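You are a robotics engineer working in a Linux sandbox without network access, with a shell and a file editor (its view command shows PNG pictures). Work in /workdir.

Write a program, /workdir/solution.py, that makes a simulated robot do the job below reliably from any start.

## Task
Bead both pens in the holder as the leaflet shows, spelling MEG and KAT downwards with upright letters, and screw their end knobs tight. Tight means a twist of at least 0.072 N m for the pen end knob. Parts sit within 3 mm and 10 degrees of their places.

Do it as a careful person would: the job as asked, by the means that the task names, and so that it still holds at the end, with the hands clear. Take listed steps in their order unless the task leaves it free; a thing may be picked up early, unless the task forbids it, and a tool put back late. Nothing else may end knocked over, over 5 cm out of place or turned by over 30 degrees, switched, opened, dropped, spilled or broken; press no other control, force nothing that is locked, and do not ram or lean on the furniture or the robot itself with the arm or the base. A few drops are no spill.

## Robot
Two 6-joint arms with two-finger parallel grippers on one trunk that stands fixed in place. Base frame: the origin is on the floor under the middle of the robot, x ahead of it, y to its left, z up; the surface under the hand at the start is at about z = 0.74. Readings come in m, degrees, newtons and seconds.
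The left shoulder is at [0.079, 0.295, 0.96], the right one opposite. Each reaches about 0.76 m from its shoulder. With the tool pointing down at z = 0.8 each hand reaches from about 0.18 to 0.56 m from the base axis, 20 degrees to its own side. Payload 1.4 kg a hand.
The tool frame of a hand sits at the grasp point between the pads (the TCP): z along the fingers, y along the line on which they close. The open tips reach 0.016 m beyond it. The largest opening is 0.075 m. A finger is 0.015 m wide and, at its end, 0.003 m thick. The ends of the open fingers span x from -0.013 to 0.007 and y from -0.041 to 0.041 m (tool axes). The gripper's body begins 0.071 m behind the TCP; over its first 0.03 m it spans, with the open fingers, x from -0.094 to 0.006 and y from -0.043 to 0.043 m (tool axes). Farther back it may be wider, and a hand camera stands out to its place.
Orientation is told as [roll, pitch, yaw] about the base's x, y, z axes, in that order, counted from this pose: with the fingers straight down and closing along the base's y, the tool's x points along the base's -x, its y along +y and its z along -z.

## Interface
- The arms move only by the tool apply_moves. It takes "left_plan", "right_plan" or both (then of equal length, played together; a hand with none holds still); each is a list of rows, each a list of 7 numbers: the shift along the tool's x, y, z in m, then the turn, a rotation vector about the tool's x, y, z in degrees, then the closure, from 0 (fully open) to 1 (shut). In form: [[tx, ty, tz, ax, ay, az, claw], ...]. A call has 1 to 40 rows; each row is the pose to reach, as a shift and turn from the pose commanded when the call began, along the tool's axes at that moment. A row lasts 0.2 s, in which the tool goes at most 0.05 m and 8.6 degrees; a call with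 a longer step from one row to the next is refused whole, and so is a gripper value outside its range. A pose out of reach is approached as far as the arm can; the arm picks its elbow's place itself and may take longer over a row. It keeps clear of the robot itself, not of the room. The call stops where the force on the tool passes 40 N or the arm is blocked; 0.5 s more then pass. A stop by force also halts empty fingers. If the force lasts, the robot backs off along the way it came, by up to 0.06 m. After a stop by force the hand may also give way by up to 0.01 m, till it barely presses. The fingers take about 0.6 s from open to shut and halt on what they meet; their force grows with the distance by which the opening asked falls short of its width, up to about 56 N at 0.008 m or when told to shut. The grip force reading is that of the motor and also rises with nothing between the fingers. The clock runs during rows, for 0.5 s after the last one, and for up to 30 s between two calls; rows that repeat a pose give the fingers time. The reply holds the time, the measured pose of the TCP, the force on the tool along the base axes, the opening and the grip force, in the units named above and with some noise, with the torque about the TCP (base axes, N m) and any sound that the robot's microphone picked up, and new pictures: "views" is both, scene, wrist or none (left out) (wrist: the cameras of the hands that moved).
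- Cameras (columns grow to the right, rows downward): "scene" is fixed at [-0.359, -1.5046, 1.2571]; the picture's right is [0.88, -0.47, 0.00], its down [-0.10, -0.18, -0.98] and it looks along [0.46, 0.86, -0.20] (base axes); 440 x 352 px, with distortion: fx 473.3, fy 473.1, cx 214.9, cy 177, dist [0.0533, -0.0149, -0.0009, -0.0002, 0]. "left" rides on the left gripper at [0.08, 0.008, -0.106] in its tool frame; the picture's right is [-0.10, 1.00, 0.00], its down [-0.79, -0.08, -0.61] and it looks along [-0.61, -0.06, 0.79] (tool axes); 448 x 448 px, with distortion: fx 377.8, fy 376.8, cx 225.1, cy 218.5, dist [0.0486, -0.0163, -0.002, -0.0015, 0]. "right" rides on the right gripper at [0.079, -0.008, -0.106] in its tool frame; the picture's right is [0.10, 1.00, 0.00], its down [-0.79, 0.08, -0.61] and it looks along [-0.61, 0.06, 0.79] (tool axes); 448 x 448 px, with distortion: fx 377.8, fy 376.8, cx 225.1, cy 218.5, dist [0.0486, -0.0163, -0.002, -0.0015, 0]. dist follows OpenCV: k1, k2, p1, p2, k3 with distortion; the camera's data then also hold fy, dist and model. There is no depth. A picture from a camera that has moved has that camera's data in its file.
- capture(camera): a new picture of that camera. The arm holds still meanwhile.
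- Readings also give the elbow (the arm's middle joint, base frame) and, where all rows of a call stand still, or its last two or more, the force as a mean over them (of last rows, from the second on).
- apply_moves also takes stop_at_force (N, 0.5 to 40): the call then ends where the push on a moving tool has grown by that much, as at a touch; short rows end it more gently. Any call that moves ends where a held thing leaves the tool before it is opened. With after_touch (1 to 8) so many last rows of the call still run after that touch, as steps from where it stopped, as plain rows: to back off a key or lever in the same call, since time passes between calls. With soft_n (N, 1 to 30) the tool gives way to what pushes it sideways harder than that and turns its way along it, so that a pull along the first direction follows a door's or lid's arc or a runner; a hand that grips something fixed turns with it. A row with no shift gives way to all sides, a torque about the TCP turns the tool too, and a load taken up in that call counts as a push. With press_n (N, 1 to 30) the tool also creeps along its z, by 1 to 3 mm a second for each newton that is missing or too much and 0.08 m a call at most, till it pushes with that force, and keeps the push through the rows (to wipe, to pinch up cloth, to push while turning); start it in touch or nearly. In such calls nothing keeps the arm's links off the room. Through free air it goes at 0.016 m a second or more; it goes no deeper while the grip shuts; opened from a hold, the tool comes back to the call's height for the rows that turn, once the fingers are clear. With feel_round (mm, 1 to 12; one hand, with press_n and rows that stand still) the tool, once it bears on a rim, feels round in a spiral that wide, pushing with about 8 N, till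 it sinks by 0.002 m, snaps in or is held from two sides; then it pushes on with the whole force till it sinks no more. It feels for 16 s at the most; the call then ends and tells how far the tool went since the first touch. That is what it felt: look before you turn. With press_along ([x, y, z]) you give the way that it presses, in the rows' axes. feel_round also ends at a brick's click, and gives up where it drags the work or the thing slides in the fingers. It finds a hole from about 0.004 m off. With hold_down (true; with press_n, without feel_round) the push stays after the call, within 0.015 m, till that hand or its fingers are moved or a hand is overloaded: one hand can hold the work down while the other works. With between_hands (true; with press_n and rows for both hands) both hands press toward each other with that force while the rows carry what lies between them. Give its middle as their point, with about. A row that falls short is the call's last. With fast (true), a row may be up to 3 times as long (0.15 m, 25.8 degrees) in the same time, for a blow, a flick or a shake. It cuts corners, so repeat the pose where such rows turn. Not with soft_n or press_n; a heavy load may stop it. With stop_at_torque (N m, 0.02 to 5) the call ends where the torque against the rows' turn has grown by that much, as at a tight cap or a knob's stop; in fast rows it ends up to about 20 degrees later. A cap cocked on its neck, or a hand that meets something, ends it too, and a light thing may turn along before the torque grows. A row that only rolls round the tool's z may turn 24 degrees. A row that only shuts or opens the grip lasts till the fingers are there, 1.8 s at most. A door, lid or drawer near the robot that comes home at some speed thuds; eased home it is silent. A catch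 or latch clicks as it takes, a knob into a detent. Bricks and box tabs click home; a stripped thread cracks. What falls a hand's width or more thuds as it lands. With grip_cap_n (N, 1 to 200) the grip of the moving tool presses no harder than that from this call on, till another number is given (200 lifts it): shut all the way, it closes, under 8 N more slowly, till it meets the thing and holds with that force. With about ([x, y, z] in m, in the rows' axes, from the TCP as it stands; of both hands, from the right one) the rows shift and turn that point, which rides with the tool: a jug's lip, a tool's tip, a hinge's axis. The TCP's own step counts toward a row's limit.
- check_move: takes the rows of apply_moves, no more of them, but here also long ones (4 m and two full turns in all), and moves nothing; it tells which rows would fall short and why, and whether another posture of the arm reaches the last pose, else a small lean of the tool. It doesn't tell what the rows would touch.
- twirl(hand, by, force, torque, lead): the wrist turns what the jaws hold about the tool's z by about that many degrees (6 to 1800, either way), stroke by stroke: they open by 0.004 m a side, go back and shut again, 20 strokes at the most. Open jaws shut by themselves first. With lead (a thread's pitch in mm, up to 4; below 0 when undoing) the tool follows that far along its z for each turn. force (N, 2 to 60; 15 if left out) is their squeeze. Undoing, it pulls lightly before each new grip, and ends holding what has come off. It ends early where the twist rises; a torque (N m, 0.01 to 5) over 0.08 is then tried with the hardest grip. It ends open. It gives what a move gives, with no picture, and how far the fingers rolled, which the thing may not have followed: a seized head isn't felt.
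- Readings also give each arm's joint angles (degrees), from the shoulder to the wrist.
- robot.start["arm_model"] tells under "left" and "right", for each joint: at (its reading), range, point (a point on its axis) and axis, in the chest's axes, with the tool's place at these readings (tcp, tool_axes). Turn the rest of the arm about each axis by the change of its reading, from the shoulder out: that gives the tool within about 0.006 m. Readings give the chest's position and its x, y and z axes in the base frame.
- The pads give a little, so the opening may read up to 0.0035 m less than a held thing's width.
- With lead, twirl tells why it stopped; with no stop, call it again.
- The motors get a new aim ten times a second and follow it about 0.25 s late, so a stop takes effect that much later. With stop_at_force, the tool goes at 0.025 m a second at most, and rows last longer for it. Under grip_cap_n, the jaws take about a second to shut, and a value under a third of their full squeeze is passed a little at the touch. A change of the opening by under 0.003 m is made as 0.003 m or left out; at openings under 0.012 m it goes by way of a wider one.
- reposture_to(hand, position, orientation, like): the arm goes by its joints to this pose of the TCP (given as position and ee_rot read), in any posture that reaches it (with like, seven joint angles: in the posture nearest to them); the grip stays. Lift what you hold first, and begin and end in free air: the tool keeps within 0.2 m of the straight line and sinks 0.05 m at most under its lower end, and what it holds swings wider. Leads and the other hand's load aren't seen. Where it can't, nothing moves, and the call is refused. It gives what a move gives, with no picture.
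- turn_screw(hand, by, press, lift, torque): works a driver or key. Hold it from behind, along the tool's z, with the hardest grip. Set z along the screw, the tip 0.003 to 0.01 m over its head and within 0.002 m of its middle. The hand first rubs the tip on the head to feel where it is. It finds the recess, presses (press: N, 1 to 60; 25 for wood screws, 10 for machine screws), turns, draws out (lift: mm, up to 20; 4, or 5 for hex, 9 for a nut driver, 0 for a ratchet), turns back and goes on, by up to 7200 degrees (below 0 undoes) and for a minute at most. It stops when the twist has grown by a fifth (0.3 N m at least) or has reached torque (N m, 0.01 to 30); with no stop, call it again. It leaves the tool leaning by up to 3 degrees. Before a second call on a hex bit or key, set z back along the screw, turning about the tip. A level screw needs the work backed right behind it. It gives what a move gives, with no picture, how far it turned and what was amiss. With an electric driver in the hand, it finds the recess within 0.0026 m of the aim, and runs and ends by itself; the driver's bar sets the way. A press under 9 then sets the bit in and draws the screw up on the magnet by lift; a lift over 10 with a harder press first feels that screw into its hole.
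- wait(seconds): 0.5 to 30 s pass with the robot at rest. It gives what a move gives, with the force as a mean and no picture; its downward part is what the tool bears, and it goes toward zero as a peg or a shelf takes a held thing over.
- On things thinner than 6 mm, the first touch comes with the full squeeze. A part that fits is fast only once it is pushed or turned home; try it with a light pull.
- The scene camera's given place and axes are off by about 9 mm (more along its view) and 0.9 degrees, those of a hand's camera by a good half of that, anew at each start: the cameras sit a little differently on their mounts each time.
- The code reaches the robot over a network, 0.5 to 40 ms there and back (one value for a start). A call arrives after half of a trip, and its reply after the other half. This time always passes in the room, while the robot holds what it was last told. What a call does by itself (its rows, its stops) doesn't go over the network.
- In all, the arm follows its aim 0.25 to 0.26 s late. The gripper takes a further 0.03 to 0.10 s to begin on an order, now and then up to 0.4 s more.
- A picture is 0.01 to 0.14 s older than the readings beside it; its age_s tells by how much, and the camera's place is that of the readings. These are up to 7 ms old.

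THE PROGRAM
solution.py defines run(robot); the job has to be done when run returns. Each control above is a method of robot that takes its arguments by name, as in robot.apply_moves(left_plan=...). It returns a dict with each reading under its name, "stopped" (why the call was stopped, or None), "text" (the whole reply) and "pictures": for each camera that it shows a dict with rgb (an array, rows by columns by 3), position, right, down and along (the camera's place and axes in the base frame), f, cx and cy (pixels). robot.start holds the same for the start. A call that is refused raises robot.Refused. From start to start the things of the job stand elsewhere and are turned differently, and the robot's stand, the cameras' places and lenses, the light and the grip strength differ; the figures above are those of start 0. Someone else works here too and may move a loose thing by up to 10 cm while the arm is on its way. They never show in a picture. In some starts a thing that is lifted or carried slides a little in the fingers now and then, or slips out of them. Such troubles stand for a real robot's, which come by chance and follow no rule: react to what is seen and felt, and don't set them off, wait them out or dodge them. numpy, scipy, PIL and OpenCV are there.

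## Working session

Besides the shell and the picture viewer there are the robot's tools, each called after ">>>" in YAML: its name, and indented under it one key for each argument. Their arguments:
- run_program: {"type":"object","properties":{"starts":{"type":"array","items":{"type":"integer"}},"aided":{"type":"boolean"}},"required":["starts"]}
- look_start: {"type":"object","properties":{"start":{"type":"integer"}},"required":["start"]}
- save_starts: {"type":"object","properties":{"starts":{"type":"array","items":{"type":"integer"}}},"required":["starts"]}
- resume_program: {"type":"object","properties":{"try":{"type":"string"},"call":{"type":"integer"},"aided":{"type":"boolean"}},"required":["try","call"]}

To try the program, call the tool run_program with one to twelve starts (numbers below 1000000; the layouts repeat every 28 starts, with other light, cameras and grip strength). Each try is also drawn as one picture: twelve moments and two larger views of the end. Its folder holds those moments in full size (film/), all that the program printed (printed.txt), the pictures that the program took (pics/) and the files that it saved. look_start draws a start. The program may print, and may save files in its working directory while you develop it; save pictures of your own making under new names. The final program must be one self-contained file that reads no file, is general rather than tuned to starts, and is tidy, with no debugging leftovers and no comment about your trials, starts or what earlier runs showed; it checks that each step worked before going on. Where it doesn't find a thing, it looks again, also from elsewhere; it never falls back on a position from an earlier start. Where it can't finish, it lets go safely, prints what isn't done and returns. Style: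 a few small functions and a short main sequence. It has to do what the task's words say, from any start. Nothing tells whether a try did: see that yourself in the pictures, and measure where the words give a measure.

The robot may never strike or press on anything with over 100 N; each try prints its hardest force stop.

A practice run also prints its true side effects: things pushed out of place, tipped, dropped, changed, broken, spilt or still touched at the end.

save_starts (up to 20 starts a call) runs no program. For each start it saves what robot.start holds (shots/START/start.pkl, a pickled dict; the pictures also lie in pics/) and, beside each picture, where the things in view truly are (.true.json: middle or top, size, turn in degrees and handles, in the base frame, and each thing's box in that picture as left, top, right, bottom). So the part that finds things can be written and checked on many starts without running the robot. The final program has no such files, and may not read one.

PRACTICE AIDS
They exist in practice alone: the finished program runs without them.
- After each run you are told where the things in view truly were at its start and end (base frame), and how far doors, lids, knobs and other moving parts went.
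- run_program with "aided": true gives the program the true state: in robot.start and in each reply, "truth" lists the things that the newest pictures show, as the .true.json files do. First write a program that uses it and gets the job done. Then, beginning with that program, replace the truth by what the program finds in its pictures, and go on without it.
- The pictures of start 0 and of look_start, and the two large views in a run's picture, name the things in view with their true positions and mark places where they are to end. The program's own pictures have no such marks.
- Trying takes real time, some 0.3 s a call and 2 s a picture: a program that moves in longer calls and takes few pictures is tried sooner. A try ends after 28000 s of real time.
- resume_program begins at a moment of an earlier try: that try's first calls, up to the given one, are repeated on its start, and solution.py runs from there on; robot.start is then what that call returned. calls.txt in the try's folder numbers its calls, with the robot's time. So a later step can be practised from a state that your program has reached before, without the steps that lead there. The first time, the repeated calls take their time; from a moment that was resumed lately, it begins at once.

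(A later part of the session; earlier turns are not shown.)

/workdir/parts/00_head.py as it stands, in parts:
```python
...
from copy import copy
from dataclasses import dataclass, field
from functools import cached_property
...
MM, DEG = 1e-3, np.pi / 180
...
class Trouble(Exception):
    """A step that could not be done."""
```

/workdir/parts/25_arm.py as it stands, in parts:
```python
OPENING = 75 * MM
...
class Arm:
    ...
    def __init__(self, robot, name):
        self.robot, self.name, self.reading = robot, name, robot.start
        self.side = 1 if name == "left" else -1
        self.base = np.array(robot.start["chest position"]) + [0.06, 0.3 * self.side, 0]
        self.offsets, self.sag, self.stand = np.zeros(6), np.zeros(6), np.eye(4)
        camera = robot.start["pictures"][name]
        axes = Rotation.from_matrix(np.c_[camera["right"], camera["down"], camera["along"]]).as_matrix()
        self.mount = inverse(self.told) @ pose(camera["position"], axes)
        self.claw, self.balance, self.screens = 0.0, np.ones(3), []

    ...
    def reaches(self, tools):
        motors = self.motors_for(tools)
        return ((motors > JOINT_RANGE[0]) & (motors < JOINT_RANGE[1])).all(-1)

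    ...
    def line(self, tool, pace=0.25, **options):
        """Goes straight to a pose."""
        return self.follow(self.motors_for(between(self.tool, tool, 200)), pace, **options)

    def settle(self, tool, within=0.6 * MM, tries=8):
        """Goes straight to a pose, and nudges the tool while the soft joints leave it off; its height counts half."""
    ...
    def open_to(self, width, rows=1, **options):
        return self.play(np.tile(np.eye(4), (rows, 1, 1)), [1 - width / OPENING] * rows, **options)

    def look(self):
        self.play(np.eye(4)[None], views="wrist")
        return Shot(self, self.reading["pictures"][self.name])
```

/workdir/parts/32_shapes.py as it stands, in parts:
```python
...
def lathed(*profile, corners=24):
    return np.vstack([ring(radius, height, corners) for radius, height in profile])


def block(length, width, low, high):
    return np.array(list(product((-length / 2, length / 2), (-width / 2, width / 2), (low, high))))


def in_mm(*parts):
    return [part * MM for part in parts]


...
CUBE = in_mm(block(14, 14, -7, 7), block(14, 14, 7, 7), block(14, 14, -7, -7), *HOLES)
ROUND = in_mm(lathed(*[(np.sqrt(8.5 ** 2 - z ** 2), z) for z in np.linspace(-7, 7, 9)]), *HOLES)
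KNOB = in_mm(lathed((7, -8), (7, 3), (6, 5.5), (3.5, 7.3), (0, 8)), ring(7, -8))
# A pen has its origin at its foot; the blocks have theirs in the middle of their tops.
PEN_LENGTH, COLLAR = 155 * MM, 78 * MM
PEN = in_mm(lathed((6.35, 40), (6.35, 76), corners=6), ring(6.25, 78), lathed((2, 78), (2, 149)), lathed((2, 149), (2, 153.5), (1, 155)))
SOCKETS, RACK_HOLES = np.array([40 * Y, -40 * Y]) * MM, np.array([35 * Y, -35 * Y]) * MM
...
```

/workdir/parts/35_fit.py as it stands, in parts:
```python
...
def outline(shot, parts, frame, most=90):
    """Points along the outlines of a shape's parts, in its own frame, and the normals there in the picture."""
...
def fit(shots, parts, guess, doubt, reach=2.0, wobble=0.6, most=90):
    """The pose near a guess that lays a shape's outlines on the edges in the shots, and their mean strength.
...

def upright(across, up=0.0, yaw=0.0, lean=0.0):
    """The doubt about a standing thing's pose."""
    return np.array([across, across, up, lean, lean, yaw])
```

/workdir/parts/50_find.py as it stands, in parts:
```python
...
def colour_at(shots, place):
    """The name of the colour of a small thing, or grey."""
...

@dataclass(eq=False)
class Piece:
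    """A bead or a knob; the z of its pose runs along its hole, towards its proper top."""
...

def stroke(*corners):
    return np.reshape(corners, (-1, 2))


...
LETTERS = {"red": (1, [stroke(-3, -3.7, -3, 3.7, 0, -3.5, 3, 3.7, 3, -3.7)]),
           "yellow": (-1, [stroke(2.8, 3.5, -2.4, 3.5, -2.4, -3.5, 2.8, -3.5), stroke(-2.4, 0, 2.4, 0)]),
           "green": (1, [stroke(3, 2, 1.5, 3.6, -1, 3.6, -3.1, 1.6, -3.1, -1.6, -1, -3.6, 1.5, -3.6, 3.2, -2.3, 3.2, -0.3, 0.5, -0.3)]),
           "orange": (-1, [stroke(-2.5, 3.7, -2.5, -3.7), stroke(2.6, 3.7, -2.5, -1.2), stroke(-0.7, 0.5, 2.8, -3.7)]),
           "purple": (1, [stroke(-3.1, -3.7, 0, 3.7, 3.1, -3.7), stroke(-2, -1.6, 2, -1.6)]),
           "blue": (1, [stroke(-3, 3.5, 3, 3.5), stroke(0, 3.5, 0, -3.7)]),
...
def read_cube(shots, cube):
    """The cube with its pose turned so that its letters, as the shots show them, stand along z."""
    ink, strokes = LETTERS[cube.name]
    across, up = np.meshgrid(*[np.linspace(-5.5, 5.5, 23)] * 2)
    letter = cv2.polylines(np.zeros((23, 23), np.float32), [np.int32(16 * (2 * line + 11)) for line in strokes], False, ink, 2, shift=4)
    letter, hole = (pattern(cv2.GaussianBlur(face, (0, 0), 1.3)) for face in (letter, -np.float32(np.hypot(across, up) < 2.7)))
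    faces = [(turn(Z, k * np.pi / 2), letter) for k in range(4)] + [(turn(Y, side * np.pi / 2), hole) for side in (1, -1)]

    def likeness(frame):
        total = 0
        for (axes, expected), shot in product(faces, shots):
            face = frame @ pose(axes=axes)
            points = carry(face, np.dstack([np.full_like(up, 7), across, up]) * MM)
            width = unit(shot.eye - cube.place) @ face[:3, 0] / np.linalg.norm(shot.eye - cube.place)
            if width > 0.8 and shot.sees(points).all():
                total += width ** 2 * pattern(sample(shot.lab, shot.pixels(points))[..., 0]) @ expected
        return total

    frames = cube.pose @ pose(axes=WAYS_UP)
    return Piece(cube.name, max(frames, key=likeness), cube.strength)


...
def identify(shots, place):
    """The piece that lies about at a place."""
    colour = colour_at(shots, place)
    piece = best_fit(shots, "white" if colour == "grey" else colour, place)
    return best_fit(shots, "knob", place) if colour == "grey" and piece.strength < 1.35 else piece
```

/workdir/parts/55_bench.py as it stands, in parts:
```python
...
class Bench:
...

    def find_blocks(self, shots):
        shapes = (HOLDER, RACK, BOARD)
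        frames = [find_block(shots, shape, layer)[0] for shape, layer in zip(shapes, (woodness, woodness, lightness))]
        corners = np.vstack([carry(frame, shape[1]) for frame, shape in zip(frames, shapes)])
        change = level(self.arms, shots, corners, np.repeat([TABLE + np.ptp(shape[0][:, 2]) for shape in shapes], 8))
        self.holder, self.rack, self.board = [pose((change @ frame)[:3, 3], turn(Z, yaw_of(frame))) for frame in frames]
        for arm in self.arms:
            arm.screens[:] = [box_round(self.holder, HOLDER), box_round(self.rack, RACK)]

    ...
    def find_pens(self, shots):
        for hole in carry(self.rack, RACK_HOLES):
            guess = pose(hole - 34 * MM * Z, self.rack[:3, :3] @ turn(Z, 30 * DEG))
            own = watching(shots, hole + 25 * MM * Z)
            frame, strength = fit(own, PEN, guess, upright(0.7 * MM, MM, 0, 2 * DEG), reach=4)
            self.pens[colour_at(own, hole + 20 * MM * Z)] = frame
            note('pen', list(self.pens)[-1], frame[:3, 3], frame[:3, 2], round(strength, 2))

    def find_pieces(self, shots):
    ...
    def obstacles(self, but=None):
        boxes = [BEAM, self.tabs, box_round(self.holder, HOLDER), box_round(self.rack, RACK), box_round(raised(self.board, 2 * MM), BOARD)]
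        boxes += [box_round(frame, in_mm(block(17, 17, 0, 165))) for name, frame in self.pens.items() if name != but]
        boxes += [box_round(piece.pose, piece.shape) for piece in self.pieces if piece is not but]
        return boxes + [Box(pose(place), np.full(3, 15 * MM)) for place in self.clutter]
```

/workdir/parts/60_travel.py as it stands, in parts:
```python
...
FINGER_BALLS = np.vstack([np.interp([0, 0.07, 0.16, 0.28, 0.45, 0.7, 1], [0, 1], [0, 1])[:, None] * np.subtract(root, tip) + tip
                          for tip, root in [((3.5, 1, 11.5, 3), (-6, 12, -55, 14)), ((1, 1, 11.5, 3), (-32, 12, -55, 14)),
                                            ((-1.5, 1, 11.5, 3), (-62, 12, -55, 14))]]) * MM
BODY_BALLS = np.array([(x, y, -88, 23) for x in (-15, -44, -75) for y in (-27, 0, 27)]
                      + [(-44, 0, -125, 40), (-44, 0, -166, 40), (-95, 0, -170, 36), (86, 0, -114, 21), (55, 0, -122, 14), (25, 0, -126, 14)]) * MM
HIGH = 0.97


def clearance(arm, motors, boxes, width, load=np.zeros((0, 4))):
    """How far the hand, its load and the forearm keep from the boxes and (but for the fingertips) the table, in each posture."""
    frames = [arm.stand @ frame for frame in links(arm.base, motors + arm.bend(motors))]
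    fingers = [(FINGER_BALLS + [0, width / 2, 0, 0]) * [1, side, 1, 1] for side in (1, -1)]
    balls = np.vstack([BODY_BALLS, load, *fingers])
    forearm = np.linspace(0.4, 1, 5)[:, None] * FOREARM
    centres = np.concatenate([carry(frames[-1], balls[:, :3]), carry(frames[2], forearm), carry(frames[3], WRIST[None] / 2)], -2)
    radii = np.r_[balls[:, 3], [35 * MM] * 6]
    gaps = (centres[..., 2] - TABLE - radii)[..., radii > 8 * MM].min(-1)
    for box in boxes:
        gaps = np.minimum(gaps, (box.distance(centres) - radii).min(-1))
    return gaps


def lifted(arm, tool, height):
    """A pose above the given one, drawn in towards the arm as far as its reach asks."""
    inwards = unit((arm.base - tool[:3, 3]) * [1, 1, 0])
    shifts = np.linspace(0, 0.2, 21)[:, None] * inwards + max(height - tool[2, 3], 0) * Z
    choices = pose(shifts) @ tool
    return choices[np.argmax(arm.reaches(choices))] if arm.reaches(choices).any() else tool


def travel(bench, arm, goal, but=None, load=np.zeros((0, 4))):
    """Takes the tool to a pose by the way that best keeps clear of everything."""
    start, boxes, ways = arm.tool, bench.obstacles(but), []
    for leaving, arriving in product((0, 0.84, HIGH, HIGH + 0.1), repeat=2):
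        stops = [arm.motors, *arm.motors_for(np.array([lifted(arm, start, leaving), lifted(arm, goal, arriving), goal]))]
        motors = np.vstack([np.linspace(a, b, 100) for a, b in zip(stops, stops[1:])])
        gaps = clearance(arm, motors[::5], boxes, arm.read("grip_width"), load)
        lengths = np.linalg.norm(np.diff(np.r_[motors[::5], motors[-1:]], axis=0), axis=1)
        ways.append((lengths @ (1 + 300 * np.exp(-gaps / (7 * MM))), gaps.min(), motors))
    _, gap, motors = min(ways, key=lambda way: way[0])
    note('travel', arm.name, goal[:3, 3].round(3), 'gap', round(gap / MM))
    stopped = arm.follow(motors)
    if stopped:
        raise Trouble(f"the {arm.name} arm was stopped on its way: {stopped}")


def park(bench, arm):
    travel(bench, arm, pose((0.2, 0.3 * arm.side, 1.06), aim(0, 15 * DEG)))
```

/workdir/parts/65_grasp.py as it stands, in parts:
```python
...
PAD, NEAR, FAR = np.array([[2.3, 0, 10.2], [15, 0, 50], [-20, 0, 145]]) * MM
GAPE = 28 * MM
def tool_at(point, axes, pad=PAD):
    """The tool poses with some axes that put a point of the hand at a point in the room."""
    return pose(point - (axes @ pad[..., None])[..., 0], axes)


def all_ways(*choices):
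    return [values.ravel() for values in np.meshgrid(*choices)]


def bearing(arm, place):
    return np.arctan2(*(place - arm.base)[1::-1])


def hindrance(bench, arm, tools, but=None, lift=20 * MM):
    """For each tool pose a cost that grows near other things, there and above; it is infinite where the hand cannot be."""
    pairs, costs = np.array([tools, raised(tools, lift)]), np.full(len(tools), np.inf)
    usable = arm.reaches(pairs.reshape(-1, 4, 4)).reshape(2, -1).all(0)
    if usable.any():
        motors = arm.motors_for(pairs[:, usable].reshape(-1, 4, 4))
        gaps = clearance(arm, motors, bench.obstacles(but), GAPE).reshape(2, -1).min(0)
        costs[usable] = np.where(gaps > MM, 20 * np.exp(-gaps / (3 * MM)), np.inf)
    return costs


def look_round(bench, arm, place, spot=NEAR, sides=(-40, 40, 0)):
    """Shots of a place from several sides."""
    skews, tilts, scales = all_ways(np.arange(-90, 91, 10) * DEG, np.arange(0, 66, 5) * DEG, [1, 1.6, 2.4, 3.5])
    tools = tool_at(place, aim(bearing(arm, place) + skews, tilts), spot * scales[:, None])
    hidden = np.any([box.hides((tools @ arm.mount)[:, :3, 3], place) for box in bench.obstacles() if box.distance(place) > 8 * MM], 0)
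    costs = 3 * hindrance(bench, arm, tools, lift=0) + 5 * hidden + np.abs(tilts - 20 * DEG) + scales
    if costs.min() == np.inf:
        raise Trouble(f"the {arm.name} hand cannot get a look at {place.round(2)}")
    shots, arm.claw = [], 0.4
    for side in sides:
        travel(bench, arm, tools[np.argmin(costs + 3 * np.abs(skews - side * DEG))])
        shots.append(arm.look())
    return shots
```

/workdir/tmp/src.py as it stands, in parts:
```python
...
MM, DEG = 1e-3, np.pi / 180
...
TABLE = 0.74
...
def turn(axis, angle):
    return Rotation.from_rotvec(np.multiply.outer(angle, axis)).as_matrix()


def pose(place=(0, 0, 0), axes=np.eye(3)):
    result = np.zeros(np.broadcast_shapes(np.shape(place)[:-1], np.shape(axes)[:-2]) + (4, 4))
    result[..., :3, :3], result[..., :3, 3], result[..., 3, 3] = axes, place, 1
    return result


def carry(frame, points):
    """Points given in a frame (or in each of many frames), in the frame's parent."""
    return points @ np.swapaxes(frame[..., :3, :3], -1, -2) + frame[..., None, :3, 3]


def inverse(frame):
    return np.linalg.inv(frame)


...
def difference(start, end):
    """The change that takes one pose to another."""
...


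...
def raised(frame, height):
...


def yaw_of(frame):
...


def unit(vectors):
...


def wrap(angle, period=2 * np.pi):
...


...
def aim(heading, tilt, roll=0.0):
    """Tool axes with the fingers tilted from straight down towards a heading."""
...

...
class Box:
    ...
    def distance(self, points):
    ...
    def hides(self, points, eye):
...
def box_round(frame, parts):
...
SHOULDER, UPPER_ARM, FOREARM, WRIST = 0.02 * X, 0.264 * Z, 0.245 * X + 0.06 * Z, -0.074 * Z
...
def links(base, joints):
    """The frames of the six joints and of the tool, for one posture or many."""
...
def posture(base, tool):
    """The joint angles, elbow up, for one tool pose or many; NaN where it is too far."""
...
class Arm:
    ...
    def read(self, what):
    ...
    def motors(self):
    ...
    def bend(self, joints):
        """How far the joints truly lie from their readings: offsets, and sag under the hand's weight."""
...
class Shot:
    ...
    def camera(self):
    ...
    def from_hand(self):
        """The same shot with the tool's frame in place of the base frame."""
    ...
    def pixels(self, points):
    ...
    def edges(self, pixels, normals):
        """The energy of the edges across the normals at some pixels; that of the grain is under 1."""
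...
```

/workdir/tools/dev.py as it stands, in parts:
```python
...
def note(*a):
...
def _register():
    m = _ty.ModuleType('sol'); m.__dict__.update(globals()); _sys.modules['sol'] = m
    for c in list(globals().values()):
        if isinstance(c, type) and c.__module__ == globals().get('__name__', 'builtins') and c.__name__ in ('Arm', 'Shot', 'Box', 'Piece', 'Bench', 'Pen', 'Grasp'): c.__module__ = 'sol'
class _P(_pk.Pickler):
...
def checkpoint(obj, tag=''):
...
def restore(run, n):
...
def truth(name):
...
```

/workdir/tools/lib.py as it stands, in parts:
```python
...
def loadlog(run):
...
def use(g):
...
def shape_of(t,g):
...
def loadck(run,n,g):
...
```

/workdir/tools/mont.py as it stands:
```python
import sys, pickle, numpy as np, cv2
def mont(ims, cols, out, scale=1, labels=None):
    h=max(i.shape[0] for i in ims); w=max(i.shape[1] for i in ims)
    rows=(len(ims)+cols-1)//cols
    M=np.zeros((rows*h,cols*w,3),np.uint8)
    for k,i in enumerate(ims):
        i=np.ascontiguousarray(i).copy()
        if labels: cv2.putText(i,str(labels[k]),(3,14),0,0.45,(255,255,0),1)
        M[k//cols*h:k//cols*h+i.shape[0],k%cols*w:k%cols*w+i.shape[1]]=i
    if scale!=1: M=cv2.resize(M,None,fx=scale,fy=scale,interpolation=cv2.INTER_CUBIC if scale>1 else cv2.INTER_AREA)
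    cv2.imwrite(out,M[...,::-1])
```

View /workdir/tmp/a.png

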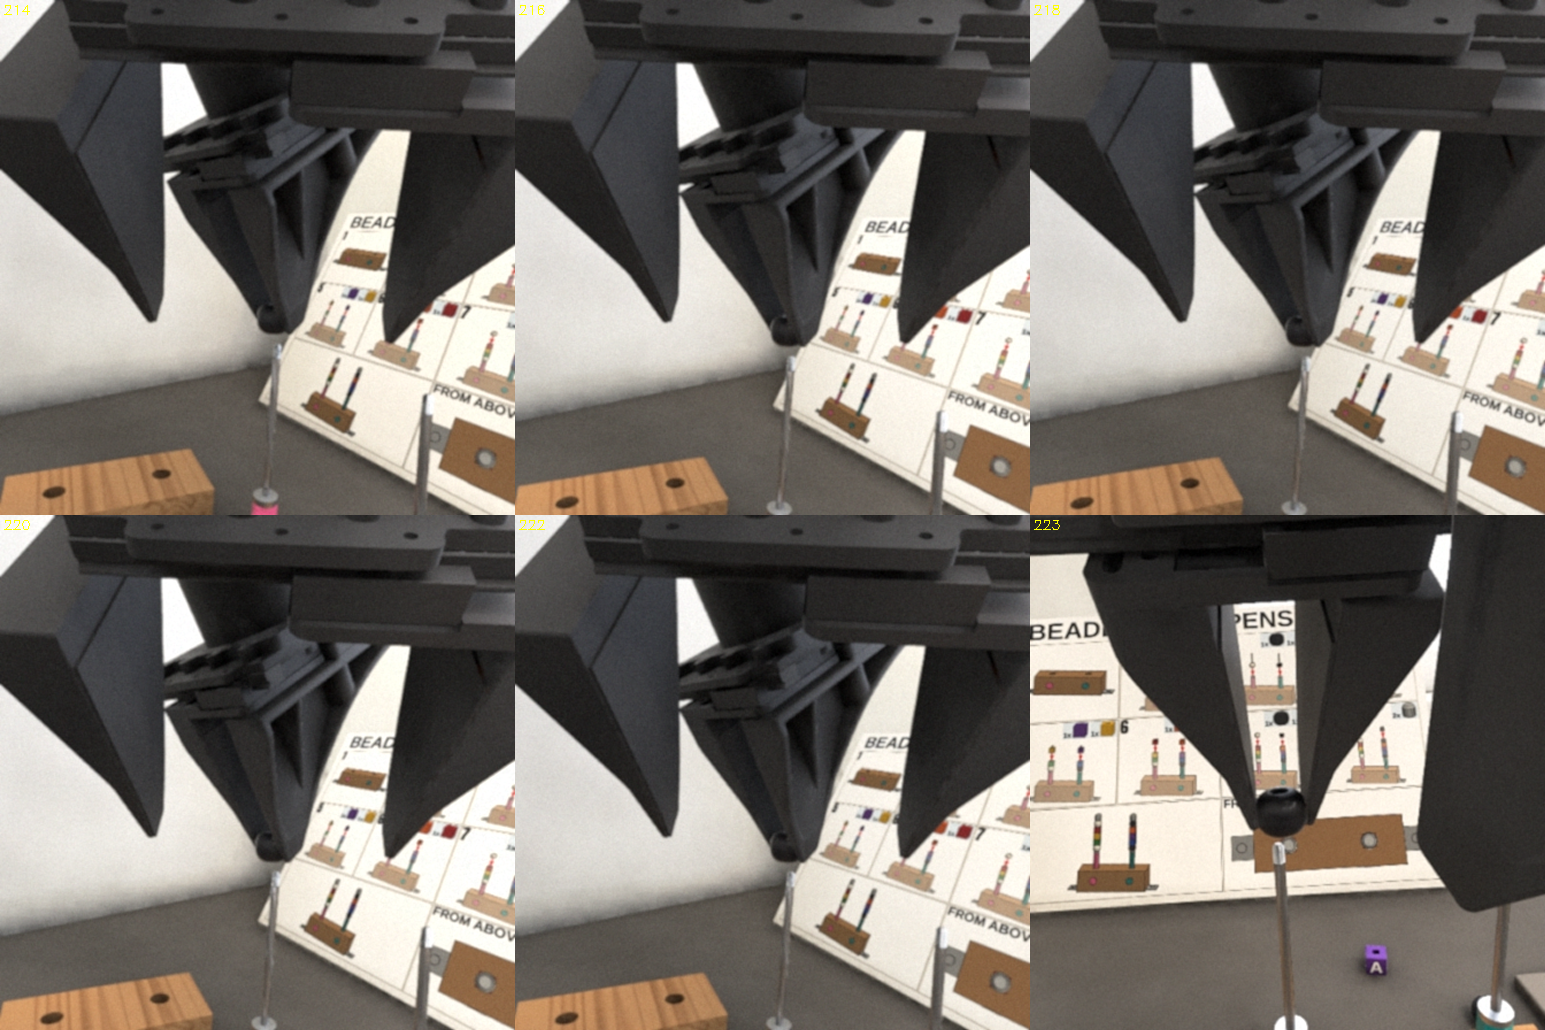

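```bash
cd /workdir/tools; python3 - <<'EOF'
from lib import *
L=loadlog('016_start55')
for i,(n,k,r) in enumerate(L):
    if i in (1,3,5): print(i,r['stopped'],len(k.get('right_plan',[])),r['text'][:900]);print(r['right_position'],r['right_ee_rot'],r['right_elbow'],r['left_elbow'])
EOF
```

```text
1 None 12 t: 246.2
left_position: [0.5001, 0.0367, 0.9283]
left_ee_rot: [-0.1, -35.5, -2.6]
left_force: [0.9, -2.3, 0.9]
left_moment: [0.0, 0.02, 0.0]
left_grip_width: 0.015
left_grasp_force: 50.8
left_joint angles: [34.4, 34.8, 0.0, 74.5, 39.5, 107.7, 26.8]
left_elbow: [0.201, 0.2031, 1.1769]
right_position: [0.4441, -0.0175, 0.9381]
right_ee_rot: [4.1, -50.0, 42.4]
right_force: [-1.5, -2.5, 0.0]
right_moment: [-0.11, 0.03, -0.07]
right_grip_width: 0.0748
right_grasp_force: 0.0
right_joint angles: [33.0, 15.0, 0.0, 109.2, 6.7, 78.8, -6.1]
right_elbow: [0.134, -0.252, 1.2151]
right joints allow a turn about the tool's z of: [0.0, -40.0]
chest position: [0.0, 0.0002, 0.9601]
chest axes: [[1.0, 0.0, 0.0], [0.0, 1.0, 0.0], [0.0, 0.0, 1.0]]
[0.4441, -0.0175, 0.9381] [4.1, -50.0, 42.4] [0.134, -0.252, 1.2151] [0.201, 0.2031, 1.1769]
3 None 5 t: 247.9
left_position: [0.5001, 0.0367, 0.9283]
left_ee_rot: [-0.1, -35.5, -2.6]
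left_force: [1.2, -1.3, 0.1]
left_moment: [0.05, 0.02, 0.0]
left_grip_width: 0.015
left_grasp_force: 51.2
left_joint angles: [34.4, 34.8, 0.0, 74.5, 39.5, 107.7, 26.8]
left_elbow: [0.201, 0.2031, 1.1769]
right_position: [0.4451, -0.0174, 0.9441]
right_ee_rot: [4.0, -50.0, 42.4]
right_force: [-4.0, -1.8, -1.5]
right_moment: [0.04, -0.02, -0.09]
right_grip_width: 0.0748
right_grasp_force: 0.0
right_joint angles: [33.0, 14.7, 0.0, 108.2, 7.9, 78.8, -6.2]
right_elbow: [0.133, -0.2531, 1.215]
right hand out of reach, approached as far as the arm can: row 1 (row 1: the arm would meet the other arm; short by 0.026 m and 0.0 degrees)
right joints allow a turn about the tool's z of: [0.0, -30.0]
chest position: [0.0, 0.0002, 0.9601]
chest axes: [[1.0, 0.0, 0.0], [0.0, 1.0, 0.0], [0.0, 0.0, 1.0]]
[0.4451, -0.0174, 0.9441] [4.0, -50.0, 42.4] [0.133, -0.2531, 1.215] [0.201, 0.2031, 1.1769]
5 None 6 t: 249.6
left_position: [0.5, 0.0367, 0.9283]
left_ee_rot: [-0.1, -35.5, -2.6]
left_force: [0.5, -0.6, 0.0]
left_moment: [0.08, 0.01, 0.0]
left_grip_width: 0.015
left_grasp_force: 50.9
left_joint angles: [34.4, 34.8, 0.0, 74.5, 39.5, 107.7, 26.8]
left_elbow: [0.201, 0.2031, 1.1769]
right_position: [0.4453, -0.0172, 0.9444]
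right_ee_rot: [4.0, -50.1, 42.4]
right_force: [0.0, -0.8, -1.6]
right_moment: [0.02, -0.02, 0.0]
right_grip_width: 0.0748
right_grasp_force: 0.1
right_joint angles: [33.0, 14.7, 0.0, 108.2, 7.9, 78.8, -6.2]
right_elbow: [0.133, -0.2531, 1.215]
right hand out of reach, approached as far as the arm can: row 1 (row 1: the arm would meet the other arm; short by 0.03 m and 0.0 degrees)
right joints allow a turn about the tool's z of: [0.0, -30.0]
chest position: [0.0, 0.0002, 0.9601]
chest axes: [[1.0, 0.0, 0.0], [0.0, 1.0, 0.0], [0.0, 0.0, 1.0]]
[0.4453, -0.0172, 0.9444] [4.0, -50.1, 42.4] [0.133, -0.2531, 1.215] [0.201, 0.2031, 1.1769]
```

```bash
cd /workdir && python3 - <<'EOF'
import re
s=open('parts/60_travel.py').read()
old=s[s.index('def clearance'):s.index('def lifted')]
new='''def as_balls(arm, motors, width, load=NO_LOAD):
    """The centres, in each posture, and the radii of balls that stand for the hand, its load and the forearm."""
    frames = [arm.stand @ frame for frame in links(arm.base, motors + arm.bend(motors))]
    fingers = [(FINGER_BALLS + [0, width / 2, 0, 0]) * [1, side, 1, 1] for side in (1, -1)]
    balls = np.vstack([BODY_BALLS, load, *fingers])
    forearm = np.linspace(0.4, 1, 5)[:, None] * FOREARM
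    centres = [carry(frames[-1], balls[:, :3]), carry(frames[2], forearm), carry(frames[3], WRIST[None] / 2)]
    return np.concatenate(centres, -2), np.r_[balls[:, 3], [35 * MM] * 6]


def clearance(bench, arm, motors, width, but=None, load=NO_LOAD):
    """How far an arm keeps from the things, the other arm and (but for the fingertips) the table, in each posture."""
    centres, radii = as_balls(arm, motors, width, load)
    gaps = (centres[..., 2] - TABLE - radii)[..., radii > 8 * MM].min(-1)
    for box in bench.obstacles(but):
        gaps = np.minimum(gaps, (box.distance(centres) - radii).min(-1))
    other = bench.other(arm)
    for centre, radius in zip(*as_balls(other, other.motors, other.read("grip_width"))):
        gaps = np.minimum(gaps, (np.linalg.norm(centres - centre, axis=-1) - radii).min(-1) - radius - ARMS_APART)
    return gaps


'''
s=s.replace(old,new).replace("HIGH = 0.97\n","NO_LOAD, HIGH, ARMS_APART = np.zeros((0, 4)), 0.97, 30 * MM\n")
s=s.replace("def travel(bench, arm, goal, but=None, load=np.zeros((0, 4))):","def travel(bench, arm, goal, but=None, load=NO_LOAD):")
s=s.replace("start, boxes, ways = arm.tool, bench.obstacles(but), []","start, ways = arm.tool, []")
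s=s.replace('clearance(arm, motors[::5], boxes, arm.read("grip_width"), load)','clearance(bench, arm, motors[::5], arm.read("grip_width"), but, load)')
open('parts/60_travel.py','w').write(s)
s=open('parts/65_grasp.py').read()
s=s.replace("clearance(arm, motors, bench.obstacles(but), GAPE)","clearance(bench, arm, motors, GAPE, but)")
open('parts/65_grasp.py','w').write(s)
s=open('parts/55_bench.py').read()
s=s.replace("    def find_blocks(self","    def other(self, arm):\n        return self.right if arm is self.left else self.left\n\n    def find_blocks(self")
open('parts/55_bench.py','w').write(s)
EOF
cd tools; cat > t37.py <<'EOF'
from lib import *
use(globals())
bench,R,S,s0=loadck('016_start55',223,globals())
a,w=bench.arms
A,ra=as_balls(a,a.motors,.015);B,rb=as_balls(w,w.motors,.075)
D=np.linalg.norm(A[:,None]-B,axis=-1)-ra[:,None]-rb
for k in np.argsort(D.ravel())[:6]:
    i,j=np.unravel_index(k,D.shape);print(i,j,D[i,j],A[i],ra[i],B[j],rb[j])
EOF
python3 t37.py
```

```text
14 35 -0.003476858187569345 [0.4028 0.0366 1.0113] 0.014 [0.405  0.0138 1.0202] 0.014
10 8 0.0034397028869799645 [0.4363 0.0369 1.0838] 0.04 [ 0.4087 -0.0141  1.0514] 0.023
14 34 0.0049925550022907345 [0.4028 0.0366 1.0113] 0.014 [0.4099 0.0139 0.9934] 0.0107
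9 8 0.009166494542088496 [0.4598 0.0367 1.0502] 0.04 [ 0.4087 -0.0141  1.0514] 0.023
13 28 0.010241647646219277 [0.3806 0.0365 0.9908] 0.014 [0.3912 0.0003 0.9972] 0.014
13 34 0.012356919047978423 [0.3806 0.0365 0.9908] 0.014 [0.4099 0.0139 0.9934] 0.0107
```

```bash
cd /workdir && python3 - <<'EOF'
def sub(f,*pairs):
    s=open(f).read()
    for a,b in zip(pairs[::2],pairs[1::2]):
        assert a in s,(f,a)
        s=s.replace(a,b)
    open(f,'w').write(s)
open('tools/sub.py','w').write('''def sub(f,*pairs):
    f='/workdir/parts/'+f;s=open(f).read()
    for a,b in zip(pairs[::2],pairs[1::2]):
        assert a in s,(f,a)
        s=s.replace(a,b)
    open(f,'w').write(s)
def cut(f,a,b,new):
    f='/workdir/parts/'+f;s=open(f).read();i=s.index(a);j=s.index(b,i) if b else len(s)
    open(f,'w').write(s[:i]+new+s[j:])
''')
EOF
cd tools && python3 - <<'EOF'
from sub import *
sub('00_head.py','dataclass, field','dataclass, field, replace')
sub('32_shapes.py','PEN_LENGTH, COLLAR = 155 * MM, 78 * MM','PEN_LENGTH, COLLAR, BEAD = 155 * MM, 78 * MM, 14 * MM',
 'lathed((2, 78), (2, 149)), lathed((2, 149), (2, 153.5), (1, 155)))','lathed((2, 78), (2, 148)), lathed((2.1, 148), (2.1, 153.7), (1, 155)))')
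sub('35_fit.py','def upright(','''def spot(shot, parts, guess, reach):
    """The guess, shifted across the view by up to reach, to where a shape's outlines meet the strongest edges."""
    points, normals = outline(shot, parts, guess)
    if not len(points):
        return guess
    points = carry(guess, points)
    pixel = (points.mean(0) - shot.eye) @ shot.camera[:3, 2] / shot.lens[0, 0]
    steps = np.arange(-int(reach / pixel), int(reach / pixel) + 1)
    shifts = np.array(list(product(steps, steps)))
    scores = np.log1p(shot.edges(shot.pixels(points) + shifts[:, None], normals)).mean(1)
    best = shifts[np.argmax(scores - 0.2 * (shifts ** 2).sum(1) * (pixel / reach) ** 2)]
    return pose(shot.camera[:3, :2] @ best * pixel) @ guess


def upright(''')
cut('50_find.py','@dataclass(eq=False)\nclass Piece','def stroke','''def shape_of(name):
    return CUBE if name in LETTERS else KNOB if name == "knob" else ROUND


@dataclass(eq=False)
class Piece:
    """A bead or a knob; the z of its pose runs along its hole, towards its proper top."""
    name: str
    pose: np.ndarray
    strength: float = 0.0

    @property
    def shape(self):
        return shape_of(self.name)

    @property
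    def place(self):
        return self.pose[:3, 3]

    @property
    def mouth(self):
        return self.point(self.shape[0][:, 2].min())

    @property
    def stands(self):
        return (abs(self.pose[2, 2]) if self.shape is ROUND else self.pose[2, 2]) > 0.9

    def point(self, height):
        return self.place + height * self.pose[:3, 2]

    def carried(self, frame):
        return replace(self, pose=frame @ self.pose)

    def parts(self, shot):
        """The body, and the ends that are turned towards the camera."""
        towards = unit(shot.eye - self.place) @ self.pose[:3, 2]
        return self.shape[:1] + [end for end in self.shape[1:] if np.sign(end[0, 2]) * towards > 0.15]

    def fitted(self, shots, doubt, **options):
        frame, strength = fit(shots, self.parts, self.pose, doubt, **options)
        return replace(self, pose=frame, strength=strength)

    def spotted(self, shot, reach, turns=(0, 0, 0)):
        """The piece where one shot shows it; its distance from the camera is left as it was."""
        rough = replace(self, pose=spot(shot, self.parts(shot), self.pose, reach))
        across = np.linalg.svd((rough.place - shot.eye)[None])[2][1:]
        return rough.fitted([shot], np.r_[np.c_[across * MM, 0 * across], np.diag(np.r_[0, 0, 0, turns])[3:]], wobble=0)


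@dataclass(eq=False)
class Pen(Piece):
    beads: list = field(default_factory=list)
    shape = PEN

    @property
    def tip(self):
        return self.point(PEN_LENGTH)

    @property
    def seat(self):
        """The height over the foot at which the next bead comes to rest."""
        return COLLAR + BEAD * len(self.beads)

    def parts(self, shot):
        stack = [shape_of(name)[0] + (COLLAR + (k + 0.5) * BEAD) * Z for k, name in enumerate(self.beads)]
        return PEN[:2] + stack + [np.maximum(part, [-1, -1, self.seat]) for part in PEN[2:]]


''')
sub('50_find.py','return Piece(cube.name, max(frames, key=likeness), cube.strength)','return replace(cube, pose=max(frames, key=likeness))')
sub('55_bench.py','''            frame, strength = fit(own, PEN, guess, upright(0.7 * MM, MM, 0, 2 * DEG), reach=4)
            self.pens[colour_at(own, hole + 20 * MM * Z)] = frame
            note('pen', list(self.pens)[-1], frame[:3, 3], frame[:3, 2], round(strength, 2))
''','''            pen = Pen(colour_at(own, hole + 20 * MM * Z), guess).fitted(own, upright(0.7 * MM, MM, 0, 2 * DEG), reach=4)
            self.pens[pen.name] = pen
            note('pen', pen.name, pen.place, pen.pose[:3, 2], round(pen.strength, 2))
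''','''[box_round(frame, in_mm(block(17, 17, 0, 165))) for name, frame in self.pens.items() if name != but]''',
'''[box_round(pen.pose, in_mm(block(17, 17, 0, 165))) for pen in self.pens.values() if pen is not but]''')
sub('25_arm.py','self.claw, self.balance, self.screens = 0.0, np.ones(3), []','self.claw, self.held, self.balance, self.screens = 0.0, None, np.ones(3), []')
sub('60_travel.py','NO_LOAD, HIGH, ARMS_APART = np.zeros((0, 4)), 0.97, 30 * MM','HIGH, ARMS_APART = 0.97, 15 * MM',
 'def as_balls(arm, motors, width, load=NO_LOAD):','def as_balls(arm, motors, width):',
 '    balls = np.vstack([BODY_BALLS, load, *fingers])','''    load = [np.r_[arm.held.point(height), 10 * MM] for height in np.arange(0, arm.held.shape[-1][:, 2].max(), BEAD)] if arm.held else []
    balls = np.vstack([BODY_BALLS, *load, *fingers])''',
 'width, but=None, load=NO_LOAD):','width, but=None):','as_balls(arm, motors, width, load)','as_balls(arm, motors, width)',
 'goal, but=None, load=NO_LOAD):','goal, but=None):',', but, load)',', but)',
 'arm.held.shape[-1][:, 2].max()','np.vstack(arm.held.shape)[:, 2].max()')
cut('65_grasp.py','def look_round',None,'''def viewpoints(bench, arm, place, spot, tilt, headings):
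    """For each of some headings, the tool pose that shows a place best from about there."""
    ways, tilts, scales = all_ways(bearing(arm, place) + np.arange(-90, 91, 10) * DEG, np.arange(0, 66, 5) * DEG, [1, 1.3, 1.7, 2.3, 3.2])
    tools = tool_at(place, aim(ways, tilts), spot * scales[:, None])
    eyes = (tools @ arm.mount)[:, :3, 3]
    hidden = np.any([box.hides(eyes, place) for box in bench.obstacles() if box.distance(place) > 8 * MM], 0)
    costs = 3 * hindrance(bench, arm, tools, lift=0) + 5 * hidden + 2 * np.abs(tilts - tilt) + scales
    if costs.min() == np.inf:
        raise Trouble(f"the {arm.name} hand cannot get a look at {place.round(2)}")
    return [tools[np.argmin(costs + 3 * np.abs(wrap(ways - heading)))] for heading in headings]


def look_round(bench, arm, place, spot=NEAR):
    """Shots of a place from three sides."""
    shots, arm.claw = [], 0.4
    for tool in viewpoints(bench, arm, place, spot, 20 * DEG, bearing(arm, place) + np.array([-40, 40, 0]) * DEG):
        travel(bench, arm, tool)
        shots.append(arm.look())
    return shots


def grasps(bench, arm, piece, tilts):
    """The tool poses that take a piece by its sides, their tilts and their costs."""
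    if piece.shape is not CUBE and abs(piece.pose[2, 2]) > 0.7:
        headings = np.arange(0, 360, 10) * DEG
    else:
        side = min(piece.pose[:3, 2::-1].T, key=lambda axis: abs(axis[2]) > 0.7)
        headings = np.arctan2(side[1], side[0]) + np.arange(0, 360, 90 if piece.shape is CUBE else 180) * DEG
    headings, tilts = all_ways(headings, tilts)
    tools = tool_at(piece.place, aim(headings, tilts))
    return tools, tilts, hindrance(bench, arm, tools, piece) + wrap(headings - bearing(arm, piece.place)) ** 2


def check_hold(arm):
    """Makes sure that the piece is still in the fingers, and notes how it sits there."""
    shot = arm.look()
    if not 9 * MM < shot.width < 18 * MM:
        raise Trouble(f"the {arm.held.name} piece is not in the fingers")
    view = shot.from_hand()
    view.clear = np.ones_like(shot.clear)
    before = arm.held
    arm.held = arm.held.spotted(view, 4 * MM, (0, (5 if arm.held.shape is CUBE else 1.5) * DEG, 0))
    note('hold', arm.held.name, (arm.held.place / MM).round(1), 'moved', (difference(before.pose, arm.held.pose) / [MM, MM, MM, DEG, DEG, DEG]).round(1), round(arm.held.strength, 2), shot.width)
    return shot


def pick(bench, arm, piece, tool):
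    """Takes a piece with the tool about in the given pose, and lifts it."""
    arm.claw = 1 - GAPE / OPENING
    travel(bench, arm, raised(tool, 15 * MM), but=piece)
    seen = piece.spotted(arm.look(), 6 * MM)
    note('pick', piece.name, ((seen.place - piece.place) / MM).round(1), round(seen.strength, 2), round(piece.strength, 2))
    if seen.strength < 0.6 * piece.strength:
        raise Trouble(f"the {piece.name} piece is no longer where it was")
    arm.settle(pose(seen.place - piece.place) @ tool)
    arm.held = seen.carried(inverse(arm.tool))
    arm.held.place[1] = 0
    arm.open_to(0)
    bench.pieces.remove(piece)
    arm.line(raised(arm.tool, 20 * MM))
    check_hold(arm)


''')
open('/workdir/parts/75_thread.py','w').write('''# ---------------------------------------------------------------- threading

TILTS = np.arange(25, 51, 5) * DEG


def threading_grasp(bench, piece, socket):
    """The cost, the arm and the tool pose of the best grasp with which a standing piece can go on the pen in a socket."""
    choices = []
    for arm in bench.arms:
        tools, tilts, costs = grasps(bench, arm, piece, TILTS)
        over_pen = tool_at(socket + (PEN_LENGTH - 15 * MM) * Z, aim(np.full(len(tilts), yaw_of(bench.holder)), tilts))
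        costs += np.where(arm.reaches(raised(over_pen, 20 * MM)), 2 * tilts, np.inf)
        choices.append((costs.min(), arm, tools[np.argmin(costs)]))
    return min(choices, key=lambda choice: choice[0])


def sighted(bench, arm, pen):
    """The way from the held piece's mouth to the pen's tip, from the cameras of both hands."""
    shots = check_hold(arm), bench.other(arm).look()
    held = arm.held.carried(arm.tool)
    rows, values = [], []
    for shot in shots:
        rod = pen.spotted(shot, 8 * MM, (DEG, DEG, 0))
        piece = held if shot.arm is arm else held.spotted(shot, 8 * MM)
        across = np.linalg.svd((rod.tip - shot.eye)[None])[2][1:]
        rows.append(across)
        values.append(across @ (rod.tip - piece.mouth))
        note(' ', shot.arm.name, 'rod', ((rod.tip - pen.tip) / MM).round(1), round(rod.strength, 2), 'piece', ((piece.place - held.place) / MM).round(1), round(piece.strength, 2))
    way, misfit = np.linalg.lstsq(np.vstack(rows), np.concatenate(values), rcond=None)[:2]
    note(' way', (way / MM).round(1), 'misfit', (np.sqrt(misfit) / MM).round(1))
    checkpoint((shots, held, pen), 'sighted')
    return way


def line_up(bench, arm, pen, gap=4 * MM):
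    """Brings the held piece upright and square just over a pen's tip, with the other hand watching from the side."""
    squares = bench.holder[:3, :3] @ turn(Z, np.arange(4) * np.pi / 2) @ arm.held.pose[:3, :3].T
    axes = max(squares, key=lambda axes: axes[:, 2] @ bench.holder[:3, 0]) if arm.held.shape is CUBE else None
    if axes is None:
        axes = aim(yaw_of(bench.holder), np.arctan2(-arm.held.pose[0, 2], -arm.held.pose[2, 2]))
    travel(bench, arm, tool_at(pen.tip + 12 * MM * Z, axes, arm.held.mouth), but=pen)
    watcher = bench.other(arm)
    watcher.claw = 0.9
    travel(bench, watcher, viewpoints(bench, watcher, pen.tip, FAR, 50 * DEG, [yaw_of(bench.holder) + arm.side * 60 * DEG])[0])
    for _ in range(4):
        way = sighted(bench, arm, pen) + gap * Z
        if np.linalg.norm(way * [1, 1, 0.3]) < 0.7 * MM:
            break
        arm.settle(pose(arm.tool[:3, 3] + way, axes), within=0.5 * MM)
    return pose(arm.tool[:3, 3] + way - gap * Z, axes)


def thread(bench, arm, pen):
    on_tip = line_up(bench, arm, pen)
    for depth in np.r_[2 * MM, np.linspace(8 * MM, PEN_LENGTH - pen.seat, 8)]:
        stopped = arm.line(raised(on_tip, -depth), stop_at_force=10)
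        note('down', round(depth / MM), (difference(raised(on_tip, -depth), arm.tool)[:3] / MM).round(1), arm.read('force'), stopped)
        if stopped:
            break
    bench.other(arm).look(); arm.look()
    pen.beads.append(arm.held.name)
    arm.open_to(GAPE)
    arm.held = None
    arm.line(pose(-30 * MM * bench.holder[:3, 0] + 10 * MM * Z) @ arm.tool)
    arm.look()


''')
EOF
cd /workdir; sed -i "s/'Pen', 'Grasp')/'Pen', 'Grasp', 'Trouble')/" tools/dev.py
cat > tools/e6.py <<'EOF'
def experiment(robot):
    bench,shots=restore('014_start55',142)
    for a in bench.arms: a.held=None
    for k,n in enumerate(('pink','teal')): bench.pens[n]=Pen(n,pose(carry(bench.holder,SOCKETS)[k]-.04*Z,bench.holder[:3,:3]))
    a=bench.left
    a.line(raised(a.tool,.05))
    for name,pn in (('white','pink'),('black','teal'),('green','pink'),('blue','teal')):
        pen=bench.pens[pn]
        ps=[p for p in bench.pieces if p.name==name and p.strength>(.7 if name=='black' else 1.3)]
        c,a,g,p=min((threading_grasp(bench,p,pen.point(.04))+(p,) for p in ps),key=lambda x:x[0]);note(name,p.place,c,a.name)
        park(bench,bench.other(a))
        sh=look_round(bench,a,p.place);q=identify(sh,p.place);note(name,q.name,(q.place-p.place)/MM,q.strength);checkpoint((sh,q),'close')
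        p.pose,p.strength=q.pose,q.strength
        c,a,g=threading_grasp(bench,p,pen.point(.04));note(c,a.name,np.arccos(-g[2,2])/DEG)
        pick(bench,a,p,g)
        thread(bench,a,pen);note(truth(name))
    checkpoint((bench,shots),'end')
EOF
tools/build.sh tools/e6.py
```

```text
(no output)
```

>>> resume_program:
  try: "014_start55"
  call: 142
  aided: true

```text
start 55: the program ran to its end; ended at 301 s after 132 calls; force stops 0; side effects: none; picture: runs/017_start55/film.png
truly, at the start (base frame, m): pink pen middle [0.515, 0.157, 0.823], turned -108.0 degrees; white round bead middle [0.567, 0.06, 0.747], turned -146.0 degrees; green letter bead middle [0.355, -0.295, 0.747], turned -132.0 degrees; yellow letter bead middle [0.387, -0.197, 0.747], turned 137.0 degrees; red letter bead middle [0.427, 0.03, 0.747], turned -63.0 degrees; white round bead middle [0.638, -0.191, 0.747], turned -88.0 degrees; teal pen middle [0.45, 0.181, 0.823], turned -108.0 degrees; black round bead middle [0.388, 0.043, 0.747], turned 13.0 degrees; blue letter bead middle [0.31, -0.137, 0.747], turned -61.0 degrees; purple letter bead middle [0.627, -0.027, 0.747], turned 167.0 degrees; orange letter bead middle [0.644, -0.326, 0.747], turned 63.0 degrees; black round bead middle [0.576, -0.079, 0.747], turned -62.0 degrees; pen end knob middle [0.478, -0.161, 0.756], turned 76.0 degrees; pen end knob middle [0.468, -0.244, 0.756], turned 90.0 degrees; pen rack middle [0.482, 0.168, 0.76], turned -108.0 degrees; teal round bead middle [0.507, -0.168, 0.755], turned 90.0 degrees
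truly, at the end (base frame, m): pink pen middle [0.506, 0.04, 0.823], turned -90.0 degrees; white round bead middle [0.567, 0.06, 0.747], turned -146.0 degrees; green letter bead middle [0.447, -0.293, 0.747], turned -104.0 degrees; yellow letter bead middle [0.387, -0.197, 0.747], turned 137.0 degrees; white round bead middle [0.506, 0.04, 0.831], turned -104.0 degrees; teal pen middle [0.504, -0.04, 0.823], turned -90.0 degrees; black round bead middle [0.503, -0.04, 0.831], turned 14.0 degrees; purple letter bead middle [0.627, -0.027, 0.747], turned 167.0 degrees; orange letter bead middle [0.644, -0.326, 0.747], turned 63.0 degrees; black round bead middle [0.576, -0.079, 0.747], turned -62.0 degrees; pen end knob middle [0.478, -0.161, 0.756], turned 76.0 degrees; pen end knob middle [0.468, -0.244, 0.756], turned 90.0 degrees; black leather cuff middle [0.53, -0.378, 0.759], turned 0.0 degrees; teal round bead middle [0.507, -0.168, 0.755], turned 90.0 degrees; bead peg board middle [0.525, -0.187, 0.746], turned -90.0 degrees; beige leather cuff middle [0.53, -0.42, 0.759], turned 0.0 degrees
solution.py:135: RuntimeWarning: invalid value encountered in arccos
  bend = np.arccos(np.where(cosine <= 1, cosine, np.nan))
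aceback (most recent call last):
  File "solution.py", line 1130, in run
    globals().get('experiment', _run)(_REC)
    ~~~~~~~~~~~~~~~~~~~~~~~~~~~~~~~~~^^^^^^
  File "solution.py", line 1154, in experiment
    pick(bench,a,p,g)
    ~~~~^^^^^^^^^^^^^
  File "solution.py", line 1016, in pick
    check_hold(arm)
    ~~~~~~~~~~^^^^^
  File "solution.py", line 993, in check_hold
    raise Trouble(f"the {arm.held.name} piece is not in the fingers")
sol.Trouble: the green piece is not in the fingers

real 232 s; pictures 36
```

```bash
cd /workdir && grep -v "travel\|checkpoint" runs/017_start55/notes.txt | cut -c1-200 | head -90
```

```text
[143] white [ 0.6331 -0.1956  0.7485] 1.2225212112662458 right
[150] white white [ 2.2995  1.2792 -3.3205] 1.4964593302836842
[150] 1.2226076237733963 right 34.999999999999986
[152] pick white [ 0.3 -1.1  0. ] 1.36 1.5
[158] hold white [2.1 0.5 9.5] moved [ 0.2  0.5  0.2 -0.   1.9 -0. ] 0.93 0.015
[161] hold white [2.1 0.5 9.5] moved [-0.   0.  -0.   0.   0.8  0. ] 1.2 0.015
[162]   right rod [ 0.  -0.2 -0.9] 0.79 piece [0. 0. 0.] 1.2
[162]   left rod [ 1.   0.1 -0.4] 1.0 piece [-7.3 -3.3 -3. ] 0.78
[162]  way [ 10.3   0.5 -19.8] misfit [5.]
[167] hold white [2.1 0.4 9.5] moved [-0.  -0.  -0.   0.   0.3  0. ] 1.18 0.015
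[168]   right rod [-0.2  1.  -1. ] 0.86 piece [0. 0. 0.] 1.18
[168]   left rod [ 0.7  0.3 -0. ] 0.92 piece [-1.5 -0.7  1.8] 0.45
[168]  way [-6.5  1.4 -3.5] misfit [0.2]
[175] hold white [2.1 0.5 9.5] moved [ 0.   0.   0.  -0.   0.6 -0. ] 1.23 0.015
[176]   right rod [-0.6  1.8 -1.7] 1.02 piece [0. 0. 0.] 1.23
[176]   left rod [0.5 1.3 0.2] 0.96 piece [3.5 1.3 6. ] 0.53
[176]  way [-5.3  1.1 -5.3] misfit [3.2]
[186] hold white [2.1 0.5 9.5] moved [ 0.  -0.   0.  -0.   0.1 -0. ] 1.12 0.015
[187]   right rod [-0.5  1.4 -1.3] 0.84 piece [0. 0. 0.] 1.12
[187]   left rod [ 1.4 -0.5 -0.3] 0.97 piece [-1.1 -0.6  2. ] 0.52
[187]  way [ 5.5 -1.  -2.8] misfit [0.3]
[197] down 2 [-5.2  0.6  2.8] [-0.4, -1.1, -0.9] stopped in row 1 (right hand): the force on the tool changed by as much as was asked; the commanded pose now lies on the row's line, as far along as th
[202] [{'name': 'white round bead', 'centre': [0.567, 0.06, 0.747], 'size': [0.017, 0.017, 0.014], 'yaw': -146.0, 'tilt': 0, 'foot_top_z': [0.74, 0.754]}, {'name': 'white round bead', 'centre': [0.506
[202] black [0.3833 0.0381 0.7459] 1.3501945089488352 right
[209] black black [ 2.5775  2.3655 -3.8763] 1.0509070644474048
[209] 1.672082933849867 right 24.99999999999999
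[211] pick black [ 0.3 -0.1  0.5] 1.07 1.05
[216] hold black [ 2.1  0.5 10.3] moved [-0.2  0.5 -0.2 -0.   0.4 -0. ] 1.09 0.015
[219] hold black [ 2.   0.5 10.3] moved [-0.1  0.  -0.1  0.   0.4 -0. ] 1.58 0.015
[220]   right rod [-2.   0.6 -0.2] 1.09 piece [0. 0. 0.] 1.58
[220]   left rod [-0.7 -1.  -1.4] 0.99 piece [-1.9 -1.2  2.5] 0.67
[220]  way [  0.5   0.9 -17.4] misfit [0.5]
[230] hold black [ 2.   0.5 10.3] moved [-0.  -0.  -0.   0.  -0.1  0. ] 1.41 0.015
[231]   right rod [-2.1  1.9 -0.6] 1.25 piece [0. 0. 0.] 1.41
[231]   left rod [-0.8 -0.2 -1. ] 0.97 piece [-2.  -1.3  2.6] 0.76
[231]  way [-0.5  0.9 -4.1] misfit [0.3]
[238] hold black [ 2.   0.5 10.3] moved [-0.   0.  -0.  -0.  -0.1  0. ] 1.34 0.015
[239]   right rod [-2.8  1.4  0.4] 1.2 piece [0. 0. 0.] 1.34
[239]   left rod [-0.5 -0.3 -0.8] 0.96 piece [-1.4 -0.9  2.1] 0.65
[239]  way [-0.1 -0.5 -3. ] misfit [0.3]
[240] down 2 [-0.4  0.3  0.5] [3.2, 2.1, 0.3] None
[241] down 8 [-0.7  0.2 -0.8] [6.8, 3.9, 1.7] None
[242] down 18 [1.  0.  1.4] [-5.8, -3.4, -1.0] None
[243] down 28 [ 0.4 -0.7 -1.6] [4.5, 3.3, 0.9] None
[244] down 38 [ 0.2 -0.7  1. ] [0.5, 0.3, 2.0] None
[245] down 47 [-0.6 -0.6  0.9] [2.3, 1.0, 0.5] None
[246] down 57 [-0.3  1.5  0.3] [1.5, 0.2, 2.0] None
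[247] down 67 [ 0.5  0.2 -0.1] [6.1, 3.7, 1.1] None
[248] down 77 [ 0.3 -0.8  1.1] [0.2, 1.5, 1.0] None
[253] [{'name': 'black round bead', 'centre': [0.503, -0.04, 0.831], 'size': [0.017, 0.017, 0.014], 'yaw': 14.0, 'tilt': 2, 'foot_top_z': [0.824, 0.838]}, {'name': 'black round bead', 'centre': [0.576
[253] green [ 0.3504 -0.2985  0.7451] 1.7894510438173032 right
[260] green knob [ 0.1466  0.0306 -0.0548] 0.023923557725792074
[260] 1.227034498565938 right 34.999999999999986
[262] pick green [-0.3 -0.1 -1.1] 0.03 0.02
[274] Traceback (most recent call last):
  File "solution.py", line 1130, in run
    globals().get('experiment', _run)(_REC)
    ~~~~~~~~~~~~~~~~~~~~~~~~~~~~~~~~~^^^^^^
  File "solution.py", line 1154, in experiment
    pick(bench,a,p,g)
    ~~~~^^^^^^^^^^^^^
  File "solution.py", line 1016, in pick
    check_hold(arm)
    ~~~~~~~~~~^^^^^
  File "solution.py", line 993, in check_hold
    raise Trouble(f"the {arm.held.name} piece is not in the fingers")
sol.Trouble: the green piece is not in the fingers
```

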